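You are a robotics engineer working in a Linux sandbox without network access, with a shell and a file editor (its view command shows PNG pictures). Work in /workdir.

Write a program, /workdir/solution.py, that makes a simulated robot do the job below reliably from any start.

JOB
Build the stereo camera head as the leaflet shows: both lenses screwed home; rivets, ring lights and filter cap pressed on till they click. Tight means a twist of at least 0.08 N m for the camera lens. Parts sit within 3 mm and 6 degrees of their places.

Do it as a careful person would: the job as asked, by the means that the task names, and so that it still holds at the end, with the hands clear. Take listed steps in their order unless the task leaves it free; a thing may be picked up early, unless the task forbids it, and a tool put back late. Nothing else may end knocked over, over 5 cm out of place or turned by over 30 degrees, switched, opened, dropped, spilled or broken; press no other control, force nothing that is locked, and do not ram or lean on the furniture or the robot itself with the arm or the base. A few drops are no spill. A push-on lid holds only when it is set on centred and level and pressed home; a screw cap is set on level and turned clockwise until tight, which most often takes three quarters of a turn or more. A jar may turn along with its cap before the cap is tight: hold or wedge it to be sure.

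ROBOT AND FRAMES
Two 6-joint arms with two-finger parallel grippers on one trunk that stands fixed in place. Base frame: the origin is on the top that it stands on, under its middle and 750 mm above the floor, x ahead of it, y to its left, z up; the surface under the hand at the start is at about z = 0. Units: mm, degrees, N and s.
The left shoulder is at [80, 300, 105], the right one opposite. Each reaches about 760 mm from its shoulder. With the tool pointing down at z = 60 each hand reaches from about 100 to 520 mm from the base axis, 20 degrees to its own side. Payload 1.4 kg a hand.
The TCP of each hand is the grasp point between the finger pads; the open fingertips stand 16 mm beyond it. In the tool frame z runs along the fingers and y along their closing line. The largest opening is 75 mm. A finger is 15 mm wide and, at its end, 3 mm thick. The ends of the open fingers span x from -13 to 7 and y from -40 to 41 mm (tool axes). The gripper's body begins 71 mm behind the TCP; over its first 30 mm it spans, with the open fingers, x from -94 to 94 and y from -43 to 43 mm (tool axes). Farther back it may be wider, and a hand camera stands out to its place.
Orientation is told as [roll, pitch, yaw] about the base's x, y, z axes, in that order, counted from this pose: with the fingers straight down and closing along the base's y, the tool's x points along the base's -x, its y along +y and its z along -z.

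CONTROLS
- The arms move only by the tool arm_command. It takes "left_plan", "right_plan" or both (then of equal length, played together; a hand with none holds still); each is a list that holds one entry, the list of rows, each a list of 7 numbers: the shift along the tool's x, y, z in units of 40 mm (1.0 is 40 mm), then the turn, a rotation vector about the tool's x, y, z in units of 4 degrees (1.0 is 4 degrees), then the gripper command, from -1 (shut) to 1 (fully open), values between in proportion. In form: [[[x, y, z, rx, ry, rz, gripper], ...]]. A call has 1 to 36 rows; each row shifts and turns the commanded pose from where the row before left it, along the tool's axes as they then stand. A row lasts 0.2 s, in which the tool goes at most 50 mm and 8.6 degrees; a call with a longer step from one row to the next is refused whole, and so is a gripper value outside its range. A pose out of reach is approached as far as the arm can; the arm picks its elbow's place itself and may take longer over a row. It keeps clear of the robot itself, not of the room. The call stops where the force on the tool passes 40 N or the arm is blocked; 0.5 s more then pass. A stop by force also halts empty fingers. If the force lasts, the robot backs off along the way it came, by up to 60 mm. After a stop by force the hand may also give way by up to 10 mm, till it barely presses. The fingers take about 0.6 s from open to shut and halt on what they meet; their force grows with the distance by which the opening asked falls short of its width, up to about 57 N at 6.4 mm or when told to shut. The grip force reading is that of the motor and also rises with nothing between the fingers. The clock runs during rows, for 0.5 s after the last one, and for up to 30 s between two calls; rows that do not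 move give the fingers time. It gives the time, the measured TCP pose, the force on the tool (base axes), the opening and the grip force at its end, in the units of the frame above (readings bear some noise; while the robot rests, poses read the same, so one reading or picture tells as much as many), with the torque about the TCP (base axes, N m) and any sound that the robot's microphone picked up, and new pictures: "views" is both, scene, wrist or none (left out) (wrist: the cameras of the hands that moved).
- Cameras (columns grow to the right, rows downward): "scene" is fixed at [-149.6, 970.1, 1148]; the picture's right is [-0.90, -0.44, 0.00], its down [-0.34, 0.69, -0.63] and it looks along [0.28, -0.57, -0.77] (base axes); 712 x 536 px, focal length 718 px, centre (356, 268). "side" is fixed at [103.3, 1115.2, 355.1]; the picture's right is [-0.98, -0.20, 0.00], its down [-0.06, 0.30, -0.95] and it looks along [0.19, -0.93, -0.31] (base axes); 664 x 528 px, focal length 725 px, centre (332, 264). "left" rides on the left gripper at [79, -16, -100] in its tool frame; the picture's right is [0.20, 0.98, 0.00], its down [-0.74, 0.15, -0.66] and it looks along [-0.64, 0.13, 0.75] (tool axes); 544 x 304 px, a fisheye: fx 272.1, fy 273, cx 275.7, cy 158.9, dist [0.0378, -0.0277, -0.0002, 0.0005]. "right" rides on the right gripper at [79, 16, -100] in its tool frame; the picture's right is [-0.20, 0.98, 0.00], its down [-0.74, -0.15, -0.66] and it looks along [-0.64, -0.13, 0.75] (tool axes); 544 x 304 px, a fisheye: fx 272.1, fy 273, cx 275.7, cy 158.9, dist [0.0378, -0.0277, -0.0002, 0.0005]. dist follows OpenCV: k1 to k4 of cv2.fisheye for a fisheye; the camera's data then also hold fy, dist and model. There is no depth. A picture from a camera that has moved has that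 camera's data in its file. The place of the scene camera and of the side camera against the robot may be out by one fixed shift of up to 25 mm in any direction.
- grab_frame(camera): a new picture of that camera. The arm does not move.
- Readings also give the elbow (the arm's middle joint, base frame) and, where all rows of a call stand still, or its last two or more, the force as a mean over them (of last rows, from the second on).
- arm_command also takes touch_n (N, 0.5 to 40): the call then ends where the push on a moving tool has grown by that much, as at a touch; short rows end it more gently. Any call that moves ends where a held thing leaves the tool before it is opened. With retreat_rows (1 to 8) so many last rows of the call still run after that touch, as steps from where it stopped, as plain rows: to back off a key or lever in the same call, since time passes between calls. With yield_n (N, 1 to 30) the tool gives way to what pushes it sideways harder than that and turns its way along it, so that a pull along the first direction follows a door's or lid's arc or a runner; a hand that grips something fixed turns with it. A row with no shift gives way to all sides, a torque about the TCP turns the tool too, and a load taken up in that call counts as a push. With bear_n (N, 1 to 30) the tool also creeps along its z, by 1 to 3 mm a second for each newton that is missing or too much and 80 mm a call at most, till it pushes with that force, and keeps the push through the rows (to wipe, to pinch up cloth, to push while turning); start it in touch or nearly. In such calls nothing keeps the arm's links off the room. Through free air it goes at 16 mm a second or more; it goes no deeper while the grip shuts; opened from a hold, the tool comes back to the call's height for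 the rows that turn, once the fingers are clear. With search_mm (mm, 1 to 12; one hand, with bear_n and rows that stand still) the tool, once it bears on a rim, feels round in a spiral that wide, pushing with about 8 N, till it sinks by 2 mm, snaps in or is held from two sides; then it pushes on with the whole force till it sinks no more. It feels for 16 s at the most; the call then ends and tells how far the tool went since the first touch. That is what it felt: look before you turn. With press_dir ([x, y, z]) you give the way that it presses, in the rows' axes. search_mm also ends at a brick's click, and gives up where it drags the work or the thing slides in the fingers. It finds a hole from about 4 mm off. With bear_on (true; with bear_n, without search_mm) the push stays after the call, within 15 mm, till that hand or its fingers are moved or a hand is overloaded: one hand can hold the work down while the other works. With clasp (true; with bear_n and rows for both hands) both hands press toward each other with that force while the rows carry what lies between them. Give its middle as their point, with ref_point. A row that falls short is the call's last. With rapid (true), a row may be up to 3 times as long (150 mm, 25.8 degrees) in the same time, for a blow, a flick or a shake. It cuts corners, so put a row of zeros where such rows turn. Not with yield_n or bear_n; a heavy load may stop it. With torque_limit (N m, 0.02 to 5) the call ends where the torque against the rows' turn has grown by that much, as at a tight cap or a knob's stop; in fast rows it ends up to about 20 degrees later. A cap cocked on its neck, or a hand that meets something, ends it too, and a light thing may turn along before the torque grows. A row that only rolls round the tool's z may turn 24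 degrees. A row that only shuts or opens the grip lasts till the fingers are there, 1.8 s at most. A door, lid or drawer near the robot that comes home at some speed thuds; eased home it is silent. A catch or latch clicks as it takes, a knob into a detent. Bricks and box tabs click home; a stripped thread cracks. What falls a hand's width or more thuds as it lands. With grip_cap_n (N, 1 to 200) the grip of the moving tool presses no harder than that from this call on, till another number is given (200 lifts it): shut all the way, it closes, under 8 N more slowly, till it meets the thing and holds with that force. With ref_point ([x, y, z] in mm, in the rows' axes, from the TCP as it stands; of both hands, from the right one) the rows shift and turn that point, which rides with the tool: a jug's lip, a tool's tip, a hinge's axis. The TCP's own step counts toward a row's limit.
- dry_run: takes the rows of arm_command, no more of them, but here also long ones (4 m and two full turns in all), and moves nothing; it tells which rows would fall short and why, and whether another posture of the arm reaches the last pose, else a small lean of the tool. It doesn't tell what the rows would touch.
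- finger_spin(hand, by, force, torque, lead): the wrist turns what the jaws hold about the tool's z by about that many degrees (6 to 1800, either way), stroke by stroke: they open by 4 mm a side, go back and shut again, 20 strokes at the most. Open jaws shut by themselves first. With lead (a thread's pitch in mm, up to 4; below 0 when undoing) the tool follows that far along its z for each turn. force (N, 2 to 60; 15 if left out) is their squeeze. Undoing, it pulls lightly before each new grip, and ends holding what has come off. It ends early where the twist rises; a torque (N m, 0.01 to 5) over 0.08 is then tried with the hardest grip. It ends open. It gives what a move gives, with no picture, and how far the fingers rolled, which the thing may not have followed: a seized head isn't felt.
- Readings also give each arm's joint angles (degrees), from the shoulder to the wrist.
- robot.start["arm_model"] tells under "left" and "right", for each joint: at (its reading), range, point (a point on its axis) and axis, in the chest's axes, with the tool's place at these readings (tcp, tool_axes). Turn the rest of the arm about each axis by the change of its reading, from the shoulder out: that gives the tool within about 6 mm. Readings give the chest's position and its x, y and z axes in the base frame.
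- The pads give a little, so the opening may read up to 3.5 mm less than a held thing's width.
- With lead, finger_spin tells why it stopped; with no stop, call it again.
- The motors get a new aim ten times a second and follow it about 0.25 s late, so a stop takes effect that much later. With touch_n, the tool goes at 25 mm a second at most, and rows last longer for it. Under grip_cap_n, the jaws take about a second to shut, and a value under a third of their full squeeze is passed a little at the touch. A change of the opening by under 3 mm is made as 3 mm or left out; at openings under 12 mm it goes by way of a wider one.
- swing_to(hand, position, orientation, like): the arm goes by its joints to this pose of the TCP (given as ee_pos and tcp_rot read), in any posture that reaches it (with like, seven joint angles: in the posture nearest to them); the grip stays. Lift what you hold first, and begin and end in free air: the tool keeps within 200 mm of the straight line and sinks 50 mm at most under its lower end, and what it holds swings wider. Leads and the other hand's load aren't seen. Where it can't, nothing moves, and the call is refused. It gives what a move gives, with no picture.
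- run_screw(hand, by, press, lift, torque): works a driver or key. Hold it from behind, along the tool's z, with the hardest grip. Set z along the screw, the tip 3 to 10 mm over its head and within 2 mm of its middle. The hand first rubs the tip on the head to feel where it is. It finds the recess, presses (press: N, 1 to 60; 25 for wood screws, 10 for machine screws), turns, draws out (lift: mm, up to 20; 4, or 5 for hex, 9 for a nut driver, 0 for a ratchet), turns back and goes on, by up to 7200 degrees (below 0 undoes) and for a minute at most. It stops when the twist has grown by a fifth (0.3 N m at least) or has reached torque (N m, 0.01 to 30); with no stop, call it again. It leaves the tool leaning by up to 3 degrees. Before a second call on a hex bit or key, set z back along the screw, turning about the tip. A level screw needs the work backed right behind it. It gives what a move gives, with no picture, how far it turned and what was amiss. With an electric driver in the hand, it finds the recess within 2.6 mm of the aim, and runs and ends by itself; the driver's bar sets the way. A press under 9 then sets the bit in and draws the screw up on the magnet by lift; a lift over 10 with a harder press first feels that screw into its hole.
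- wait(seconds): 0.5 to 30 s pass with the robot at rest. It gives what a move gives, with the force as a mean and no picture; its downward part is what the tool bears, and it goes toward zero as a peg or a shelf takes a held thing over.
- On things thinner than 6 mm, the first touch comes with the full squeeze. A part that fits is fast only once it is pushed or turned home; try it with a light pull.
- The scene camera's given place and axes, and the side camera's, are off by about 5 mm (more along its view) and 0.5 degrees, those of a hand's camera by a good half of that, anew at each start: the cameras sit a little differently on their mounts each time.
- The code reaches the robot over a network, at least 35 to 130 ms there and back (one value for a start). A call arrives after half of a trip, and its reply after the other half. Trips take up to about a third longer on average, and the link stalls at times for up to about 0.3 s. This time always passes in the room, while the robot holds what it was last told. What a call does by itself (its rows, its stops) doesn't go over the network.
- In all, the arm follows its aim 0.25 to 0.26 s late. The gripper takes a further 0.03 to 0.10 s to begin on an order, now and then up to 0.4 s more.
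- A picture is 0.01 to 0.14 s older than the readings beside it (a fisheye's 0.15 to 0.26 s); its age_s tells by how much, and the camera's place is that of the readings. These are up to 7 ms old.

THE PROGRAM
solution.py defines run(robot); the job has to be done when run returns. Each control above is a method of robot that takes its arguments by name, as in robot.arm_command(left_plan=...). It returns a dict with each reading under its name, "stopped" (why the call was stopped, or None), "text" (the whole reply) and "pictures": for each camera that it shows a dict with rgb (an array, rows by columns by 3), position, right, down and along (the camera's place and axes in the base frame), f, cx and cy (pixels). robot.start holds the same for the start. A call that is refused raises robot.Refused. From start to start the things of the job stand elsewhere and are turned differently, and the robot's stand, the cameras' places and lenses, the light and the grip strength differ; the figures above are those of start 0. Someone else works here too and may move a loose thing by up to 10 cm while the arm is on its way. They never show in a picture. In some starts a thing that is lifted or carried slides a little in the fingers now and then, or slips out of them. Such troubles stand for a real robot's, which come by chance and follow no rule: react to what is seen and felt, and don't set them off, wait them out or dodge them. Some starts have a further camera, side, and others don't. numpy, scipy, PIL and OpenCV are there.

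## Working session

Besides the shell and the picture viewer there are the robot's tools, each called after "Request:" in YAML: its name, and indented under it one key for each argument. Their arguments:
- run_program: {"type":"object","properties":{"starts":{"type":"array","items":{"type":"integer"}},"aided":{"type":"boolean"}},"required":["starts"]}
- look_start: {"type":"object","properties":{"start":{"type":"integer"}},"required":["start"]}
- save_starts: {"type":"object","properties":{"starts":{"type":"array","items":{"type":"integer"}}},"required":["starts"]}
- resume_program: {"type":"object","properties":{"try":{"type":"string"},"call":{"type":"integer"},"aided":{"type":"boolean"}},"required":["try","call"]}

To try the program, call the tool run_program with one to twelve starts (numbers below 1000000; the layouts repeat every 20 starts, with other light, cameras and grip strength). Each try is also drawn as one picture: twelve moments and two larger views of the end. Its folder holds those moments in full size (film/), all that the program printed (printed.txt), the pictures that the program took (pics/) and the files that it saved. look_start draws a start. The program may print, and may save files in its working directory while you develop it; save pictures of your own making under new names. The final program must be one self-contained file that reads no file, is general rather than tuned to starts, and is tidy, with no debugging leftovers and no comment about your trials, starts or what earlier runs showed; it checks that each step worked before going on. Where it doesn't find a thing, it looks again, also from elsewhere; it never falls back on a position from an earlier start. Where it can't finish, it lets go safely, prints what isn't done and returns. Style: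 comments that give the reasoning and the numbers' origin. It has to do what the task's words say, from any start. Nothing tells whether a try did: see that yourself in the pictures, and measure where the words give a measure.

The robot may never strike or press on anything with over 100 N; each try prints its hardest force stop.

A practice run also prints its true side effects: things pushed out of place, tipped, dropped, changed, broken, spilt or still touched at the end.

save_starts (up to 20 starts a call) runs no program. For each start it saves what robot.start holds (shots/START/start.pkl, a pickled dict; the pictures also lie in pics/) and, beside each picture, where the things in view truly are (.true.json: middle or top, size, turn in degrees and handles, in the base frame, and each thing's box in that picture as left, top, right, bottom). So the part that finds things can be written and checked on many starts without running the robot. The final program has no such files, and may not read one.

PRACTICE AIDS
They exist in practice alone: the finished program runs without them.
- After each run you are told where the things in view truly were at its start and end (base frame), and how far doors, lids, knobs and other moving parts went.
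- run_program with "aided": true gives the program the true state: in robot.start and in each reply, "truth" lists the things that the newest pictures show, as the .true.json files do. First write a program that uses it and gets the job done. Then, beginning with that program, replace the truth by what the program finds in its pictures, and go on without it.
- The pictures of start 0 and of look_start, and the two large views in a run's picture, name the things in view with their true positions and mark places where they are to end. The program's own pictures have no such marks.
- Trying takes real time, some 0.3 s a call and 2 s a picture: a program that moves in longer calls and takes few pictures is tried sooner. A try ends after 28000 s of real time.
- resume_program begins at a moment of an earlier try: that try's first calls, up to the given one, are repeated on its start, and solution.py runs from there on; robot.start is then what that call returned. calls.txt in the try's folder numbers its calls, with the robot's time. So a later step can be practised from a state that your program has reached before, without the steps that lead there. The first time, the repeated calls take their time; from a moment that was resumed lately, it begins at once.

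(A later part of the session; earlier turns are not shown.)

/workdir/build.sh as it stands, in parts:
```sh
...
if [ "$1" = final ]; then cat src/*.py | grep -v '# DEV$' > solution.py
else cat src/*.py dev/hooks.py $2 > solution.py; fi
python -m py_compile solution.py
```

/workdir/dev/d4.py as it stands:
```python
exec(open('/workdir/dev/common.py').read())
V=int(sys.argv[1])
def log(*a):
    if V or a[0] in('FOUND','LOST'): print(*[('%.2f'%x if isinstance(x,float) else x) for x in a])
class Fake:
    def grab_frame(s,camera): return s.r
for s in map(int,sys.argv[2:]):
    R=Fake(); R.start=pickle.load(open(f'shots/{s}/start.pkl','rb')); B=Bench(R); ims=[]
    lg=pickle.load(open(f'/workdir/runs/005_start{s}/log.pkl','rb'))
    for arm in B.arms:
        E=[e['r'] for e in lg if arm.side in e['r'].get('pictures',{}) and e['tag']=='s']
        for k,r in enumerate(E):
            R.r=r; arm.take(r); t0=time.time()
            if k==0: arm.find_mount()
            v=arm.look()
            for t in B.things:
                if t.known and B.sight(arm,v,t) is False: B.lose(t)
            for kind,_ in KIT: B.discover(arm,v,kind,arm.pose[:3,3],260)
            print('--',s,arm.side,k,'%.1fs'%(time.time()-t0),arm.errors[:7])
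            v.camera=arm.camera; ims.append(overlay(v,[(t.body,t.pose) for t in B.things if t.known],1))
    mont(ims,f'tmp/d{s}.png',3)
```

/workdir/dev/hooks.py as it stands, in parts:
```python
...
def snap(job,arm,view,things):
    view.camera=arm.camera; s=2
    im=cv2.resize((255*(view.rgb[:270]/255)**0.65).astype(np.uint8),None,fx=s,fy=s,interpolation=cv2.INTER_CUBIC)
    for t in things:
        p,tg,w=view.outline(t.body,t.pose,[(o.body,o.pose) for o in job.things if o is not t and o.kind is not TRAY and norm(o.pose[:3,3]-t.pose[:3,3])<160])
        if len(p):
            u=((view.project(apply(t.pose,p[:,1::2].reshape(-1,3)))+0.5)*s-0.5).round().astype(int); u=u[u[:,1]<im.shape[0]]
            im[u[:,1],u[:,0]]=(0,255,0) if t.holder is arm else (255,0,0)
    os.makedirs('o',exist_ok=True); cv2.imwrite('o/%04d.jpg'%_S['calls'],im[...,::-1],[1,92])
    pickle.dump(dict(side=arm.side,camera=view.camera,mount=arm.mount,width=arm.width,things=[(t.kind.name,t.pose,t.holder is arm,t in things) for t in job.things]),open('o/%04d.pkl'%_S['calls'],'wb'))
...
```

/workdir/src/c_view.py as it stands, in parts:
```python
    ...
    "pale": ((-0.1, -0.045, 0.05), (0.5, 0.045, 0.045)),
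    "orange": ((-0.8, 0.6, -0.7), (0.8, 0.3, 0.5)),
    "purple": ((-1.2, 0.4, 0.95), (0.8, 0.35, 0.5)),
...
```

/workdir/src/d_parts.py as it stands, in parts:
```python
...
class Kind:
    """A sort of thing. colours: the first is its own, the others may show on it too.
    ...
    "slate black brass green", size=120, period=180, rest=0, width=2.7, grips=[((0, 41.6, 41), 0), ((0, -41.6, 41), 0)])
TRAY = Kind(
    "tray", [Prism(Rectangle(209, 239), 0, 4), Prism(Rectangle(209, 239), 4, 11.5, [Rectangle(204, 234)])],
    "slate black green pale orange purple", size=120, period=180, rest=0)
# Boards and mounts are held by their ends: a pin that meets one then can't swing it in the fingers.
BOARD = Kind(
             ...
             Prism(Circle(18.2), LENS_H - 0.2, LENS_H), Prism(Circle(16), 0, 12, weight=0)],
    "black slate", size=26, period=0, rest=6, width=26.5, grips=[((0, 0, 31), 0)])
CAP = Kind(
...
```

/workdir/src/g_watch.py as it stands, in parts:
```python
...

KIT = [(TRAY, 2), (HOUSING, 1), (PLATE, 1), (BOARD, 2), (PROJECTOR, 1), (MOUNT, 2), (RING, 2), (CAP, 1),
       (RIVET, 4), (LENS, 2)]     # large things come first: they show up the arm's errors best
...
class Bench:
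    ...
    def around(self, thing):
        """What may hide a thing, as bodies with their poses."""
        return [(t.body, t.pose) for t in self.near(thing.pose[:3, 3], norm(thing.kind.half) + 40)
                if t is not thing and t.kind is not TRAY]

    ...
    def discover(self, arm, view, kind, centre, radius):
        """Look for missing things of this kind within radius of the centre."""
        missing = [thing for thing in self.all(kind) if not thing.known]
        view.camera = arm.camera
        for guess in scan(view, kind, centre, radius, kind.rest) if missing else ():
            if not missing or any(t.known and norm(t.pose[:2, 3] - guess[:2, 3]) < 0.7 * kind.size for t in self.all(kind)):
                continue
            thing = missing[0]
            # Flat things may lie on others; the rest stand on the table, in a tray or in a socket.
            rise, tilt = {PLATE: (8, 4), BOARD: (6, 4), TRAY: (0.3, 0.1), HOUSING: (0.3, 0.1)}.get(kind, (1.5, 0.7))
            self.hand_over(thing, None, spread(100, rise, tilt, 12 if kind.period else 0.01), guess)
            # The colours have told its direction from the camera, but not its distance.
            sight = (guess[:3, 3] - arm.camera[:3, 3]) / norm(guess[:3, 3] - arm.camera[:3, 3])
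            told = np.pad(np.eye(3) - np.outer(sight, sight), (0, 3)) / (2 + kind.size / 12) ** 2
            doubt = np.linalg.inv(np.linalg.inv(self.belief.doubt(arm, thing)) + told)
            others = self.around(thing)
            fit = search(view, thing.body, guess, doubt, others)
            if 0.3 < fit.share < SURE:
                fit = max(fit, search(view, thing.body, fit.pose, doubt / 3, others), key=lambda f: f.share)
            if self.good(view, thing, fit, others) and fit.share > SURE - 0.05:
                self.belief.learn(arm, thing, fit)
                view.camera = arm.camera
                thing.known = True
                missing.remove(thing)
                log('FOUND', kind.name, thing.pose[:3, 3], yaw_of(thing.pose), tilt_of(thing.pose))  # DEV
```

View /workdir/tmp/a.png

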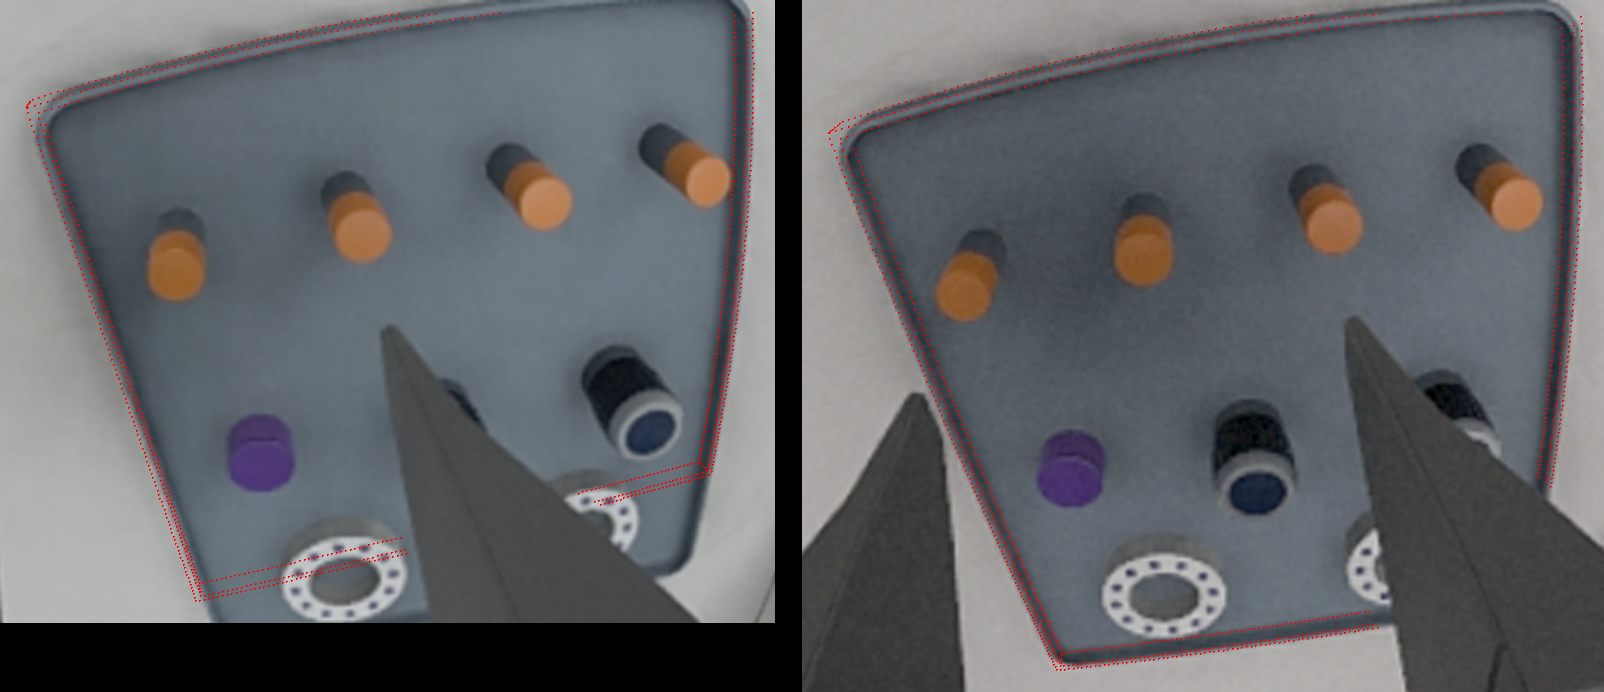

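```bash
cd /workdir; python - <<'E'
s=open('src/d_parts.py').read()
a=s.index('TRAY = Kind('); b=s.index('# Boards and mounts are held')
s=s[:a]+s[b:]
s=s.replace('"black slate", size=26','"glass grey black", size=26')
open('src/d_parts.py','w').write(s)
s=open('src/c_view.py').read()
s=s.replace('''    "orange":''','''    "grey": ((-0.7, -0.05, 0.07), (0.7, 0.12, 0.15)),
    "glass": ((-1.45, -0.3, 0.5), (0.8, 0.25, 0.24)),
    "orange":''')
open('src/c_view.py','w').write(s)
s=open('src/g_watch.py').read()
s=s.replace("(TRAY, 2), ","").replace("                if t is not thing and t.kind is not TRAY]","                if t is not thing]").replace("TRAY: (0.3, 0.1), ","")
open('src/g_watch.py','w').write(s)
s=open('dev/hooks.py').read().replace(" and o.kind is not TRAY"," and o.known")
open('dev/hooks.py','w').write(s)
E
python dev/d4.py 1 0 2>&1 | cut -c1-110 | head -100
```

```text
mount 0.81 [-2.77 -0.99 -2.21 -0.16  0.28  0.02]
    housing share 0.66 n 450 tint 0.90 [11.82  6.33  0.26 -2.04  0.01 -2.15]
FOUND housing [293.54 161.08  -0.01] 27.89 0.01
    lens mount share 0.77 n 110 tint 0.61 [11.94 32.88 -0.47  0.01  0.41 25.33]
FOUND lens mount [239.89 518.03   3.79] 84.80 0.34
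    lens share 0.34 n 90 tint 0.07 [13.59  1.5  -0.61  0.05  0.14 -0.01]
    lens share 0.38 n 35 tint 0.61 [-1.75 -5.01 -0.03 -0.08 -0.03 -0.  ]
    lens share 0.39 n 35 tint 0.58 [18.89 -7.94  0.5   0.06  0.12  0.  ]
-- 0 left 0 1.2s [ 0.24 -0.34 -0.68  0.96  2.01 -0.29 -1.38]
    housing share 0.68 n 211 tint 0.86 [-1.39  0.71 -2.01  0.37  0.09 -0.02]
    face plate share 0.47 n 175 tint 0.85 [12.62  5.38 -7.11 -3.87 -1.59 -2.88]
    lens share 0.28 n 89 tint 0.40 [-6.35 -1.1   0.36 -0.04 -0.07 -0.02]
-- 0 left 1 0.7s [ 0.27 -0.45 -0.64  1.16  1.84 -0.09 -1.4 ]
    housing share 0.70 n 206 tint 0.87 [-1.53  0.51 -0.63  0.29 -0.06 -0.29]
    lens mount share 0.70 n 115 tint 0.68 [-0.81 -0.8   3.22  0.41  0.06  0.37]
    face plate share 0.64 n 264 tint 0.92 [-2.6  -0.04  1.4   0.45 -0.44 -1.14]
FOUND face plate [400.17 580.2   19.34] 73.87 0.62
    sensor board share 0.67 n 95 tint 0.85 [-0.17 -2.48  0.91 -0.43  0.72 -5.03]
FOUND sensor board [301.44 528.95  16.84] 85.03 0.83
    dot projector share 0.72 n 77 tint 0.52 [ 6.04 23.59  0.93 -0.12  0.18 -6.16]
FOUND dot projector [247.68 648.65   4.22] -6.10 0.12
    lens mount share 0.74 n 111 tint 0.69 [ 2.61  4.06  0.71  0.07  0.33 -4.14]
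FOUND lens mount [242.49 583.27   4.28] 85.88 0.26
    ring light share 0.51 n 11 tint 0.06 [-2.73  4.13 -0.21 -0.08  0.08  0.01]
    ring light share 0.63 n 7 tint 0.01 [6.16 9.27 0.03 0.   0.02 0.01]
    ring light share 0.57 n 11 tint 0.00 [11.66 12.78 -0.37 -0.09  0.06  0.  ]
    lens share 0.35 n 89 tint 0.08 [ -4.12 -14.49  -0.41   0.05  -0.15   0.01]
-- 0 left 2 1.2s [ 0.13 -0.07 -0.77  1.1   1.71  0.11 -1.17]
    housing share 0.61 n 542 tint 0.86 [ 0.99 -3.5  -1.97 -0.6   0.33  0.38]
    lens share 0.34 n 89 tint 0.02 [19.94 -1.82 -0.03  0.11  0.2  -0.  ]
    lens share 0.20 n 89 tint 0.09 [15.3  15.03 -0.1  -0.36  0.17 -0.01]
    lens share 0.17 n 89 tint 0.48 [ 2.94  4.62  0.06 -0.08  0.08 -0.  ]
-- 0 left 3 0.7s [-0.29 -0.22 -0.88  1.48  1.91  0.48 -0.87]
    housing share 0.66 n 557 tint 0.80 [ 1.09 -0.56  0.75 -0.77  0.22 -0.27]
    lens share 0.25 n 89 tint 0.19 [10.77  5.64  0.14 -0.14  0.26 -0.  ]
    lens share 0.24 n 72 tint 0.57 [ 6.74  2.07  0.3  -0.03  0.01  0.01]
    lens share 0.26 n 89 tint 0.19 [ 14.19 -16.73   0.2    0.1    0.25  -0.01]
-- 0 left 4 0.4s [-0.38  0.04 -0.82  1.29  2.05  0.82 -1.69]
mount 0.81 [ 0.33  2.51 -1.64 -0.41  0.19  0.14]
    rivet share 0.94 n 14 tint 0.86 [ 3.89  0.58 -2.9   0.81 -0.21 -0.  ]
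FOUND rivet [ 265.69 -253.14    5.87] 0.00 0.09
    rivet share 0.95 n 23 tint 0.85 [ 1.48 -1.76 -2.32 -0.09 -0.1   0.  ]
FOUND rivet [ 263.32 -201.25    5.88] 0.00 0.03
    rivet share 0.95 n 23 tint 0.85 [ 4.15  4.32 -0.73 -0.4  -0.17  0.  ]
FOUND rivet [ 260.07 -148.93    5.95] -0.00 0.06
    rivet share 0.96 n 20 tint 0.85 [ 8.28  7.92  0.19 -0.16  0.33 -0.  ]
FOUND rivet [ 262.2  -200.59    5.98] -0.00 0.04
-- 0 right 0 0.4s [-0.   -0.24 -0.59  1.51  0.33 -0.   -1.41]
    rivet share 0.86 n 23 tint 0.92 [ 2.19 -3.53  0.52  0.02 -0.05  1.78]
    rivet share 0.94 n 10 tint 0.88 [-0.24 -0.23  0.08  0.64 -0.02  0.17]
    rivet share 0.92 n 23 tint 0.80 [ 0.47 -0.34 -0.78 -0.02 -0.19  0.1 ]
    rivet share 0.92 n 20 tint 0.88 [ 0.35 -0.05 -0.29  0.42  0.25 -0.45]
    ring light share 0.87 n 92 tint 0.72 [-5.97 -0.21  6.21  0.53 -1.07  0.22]
FOUND ring light [ 413.09 -221.19    5.08] 0.00 0.33
    filter cap share 0.88 n 34 tint 0.89 [ 5.21 -1.98 -2.11  0.08  0.38  0.05]
FOUND filter cap [ 350.03 -243.2     3.41] -0.00 0.20
    lens share 0.76 n 90 tint 0.76 [ 1.07 -3.    2.07  0.38 -0.02 -0.03]
FOUND lens [ 347.3 -114.9    6.5] -0.00 0.12
-- 0 right 1 0.4s [ 0.51  0.89 -0.8   1.07  0.69  2.08 -2.75]
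-- 0 right 2 0.1s [ 0.51  0.89 -0.8   1.07  0.69  2.08 -2.75]
```

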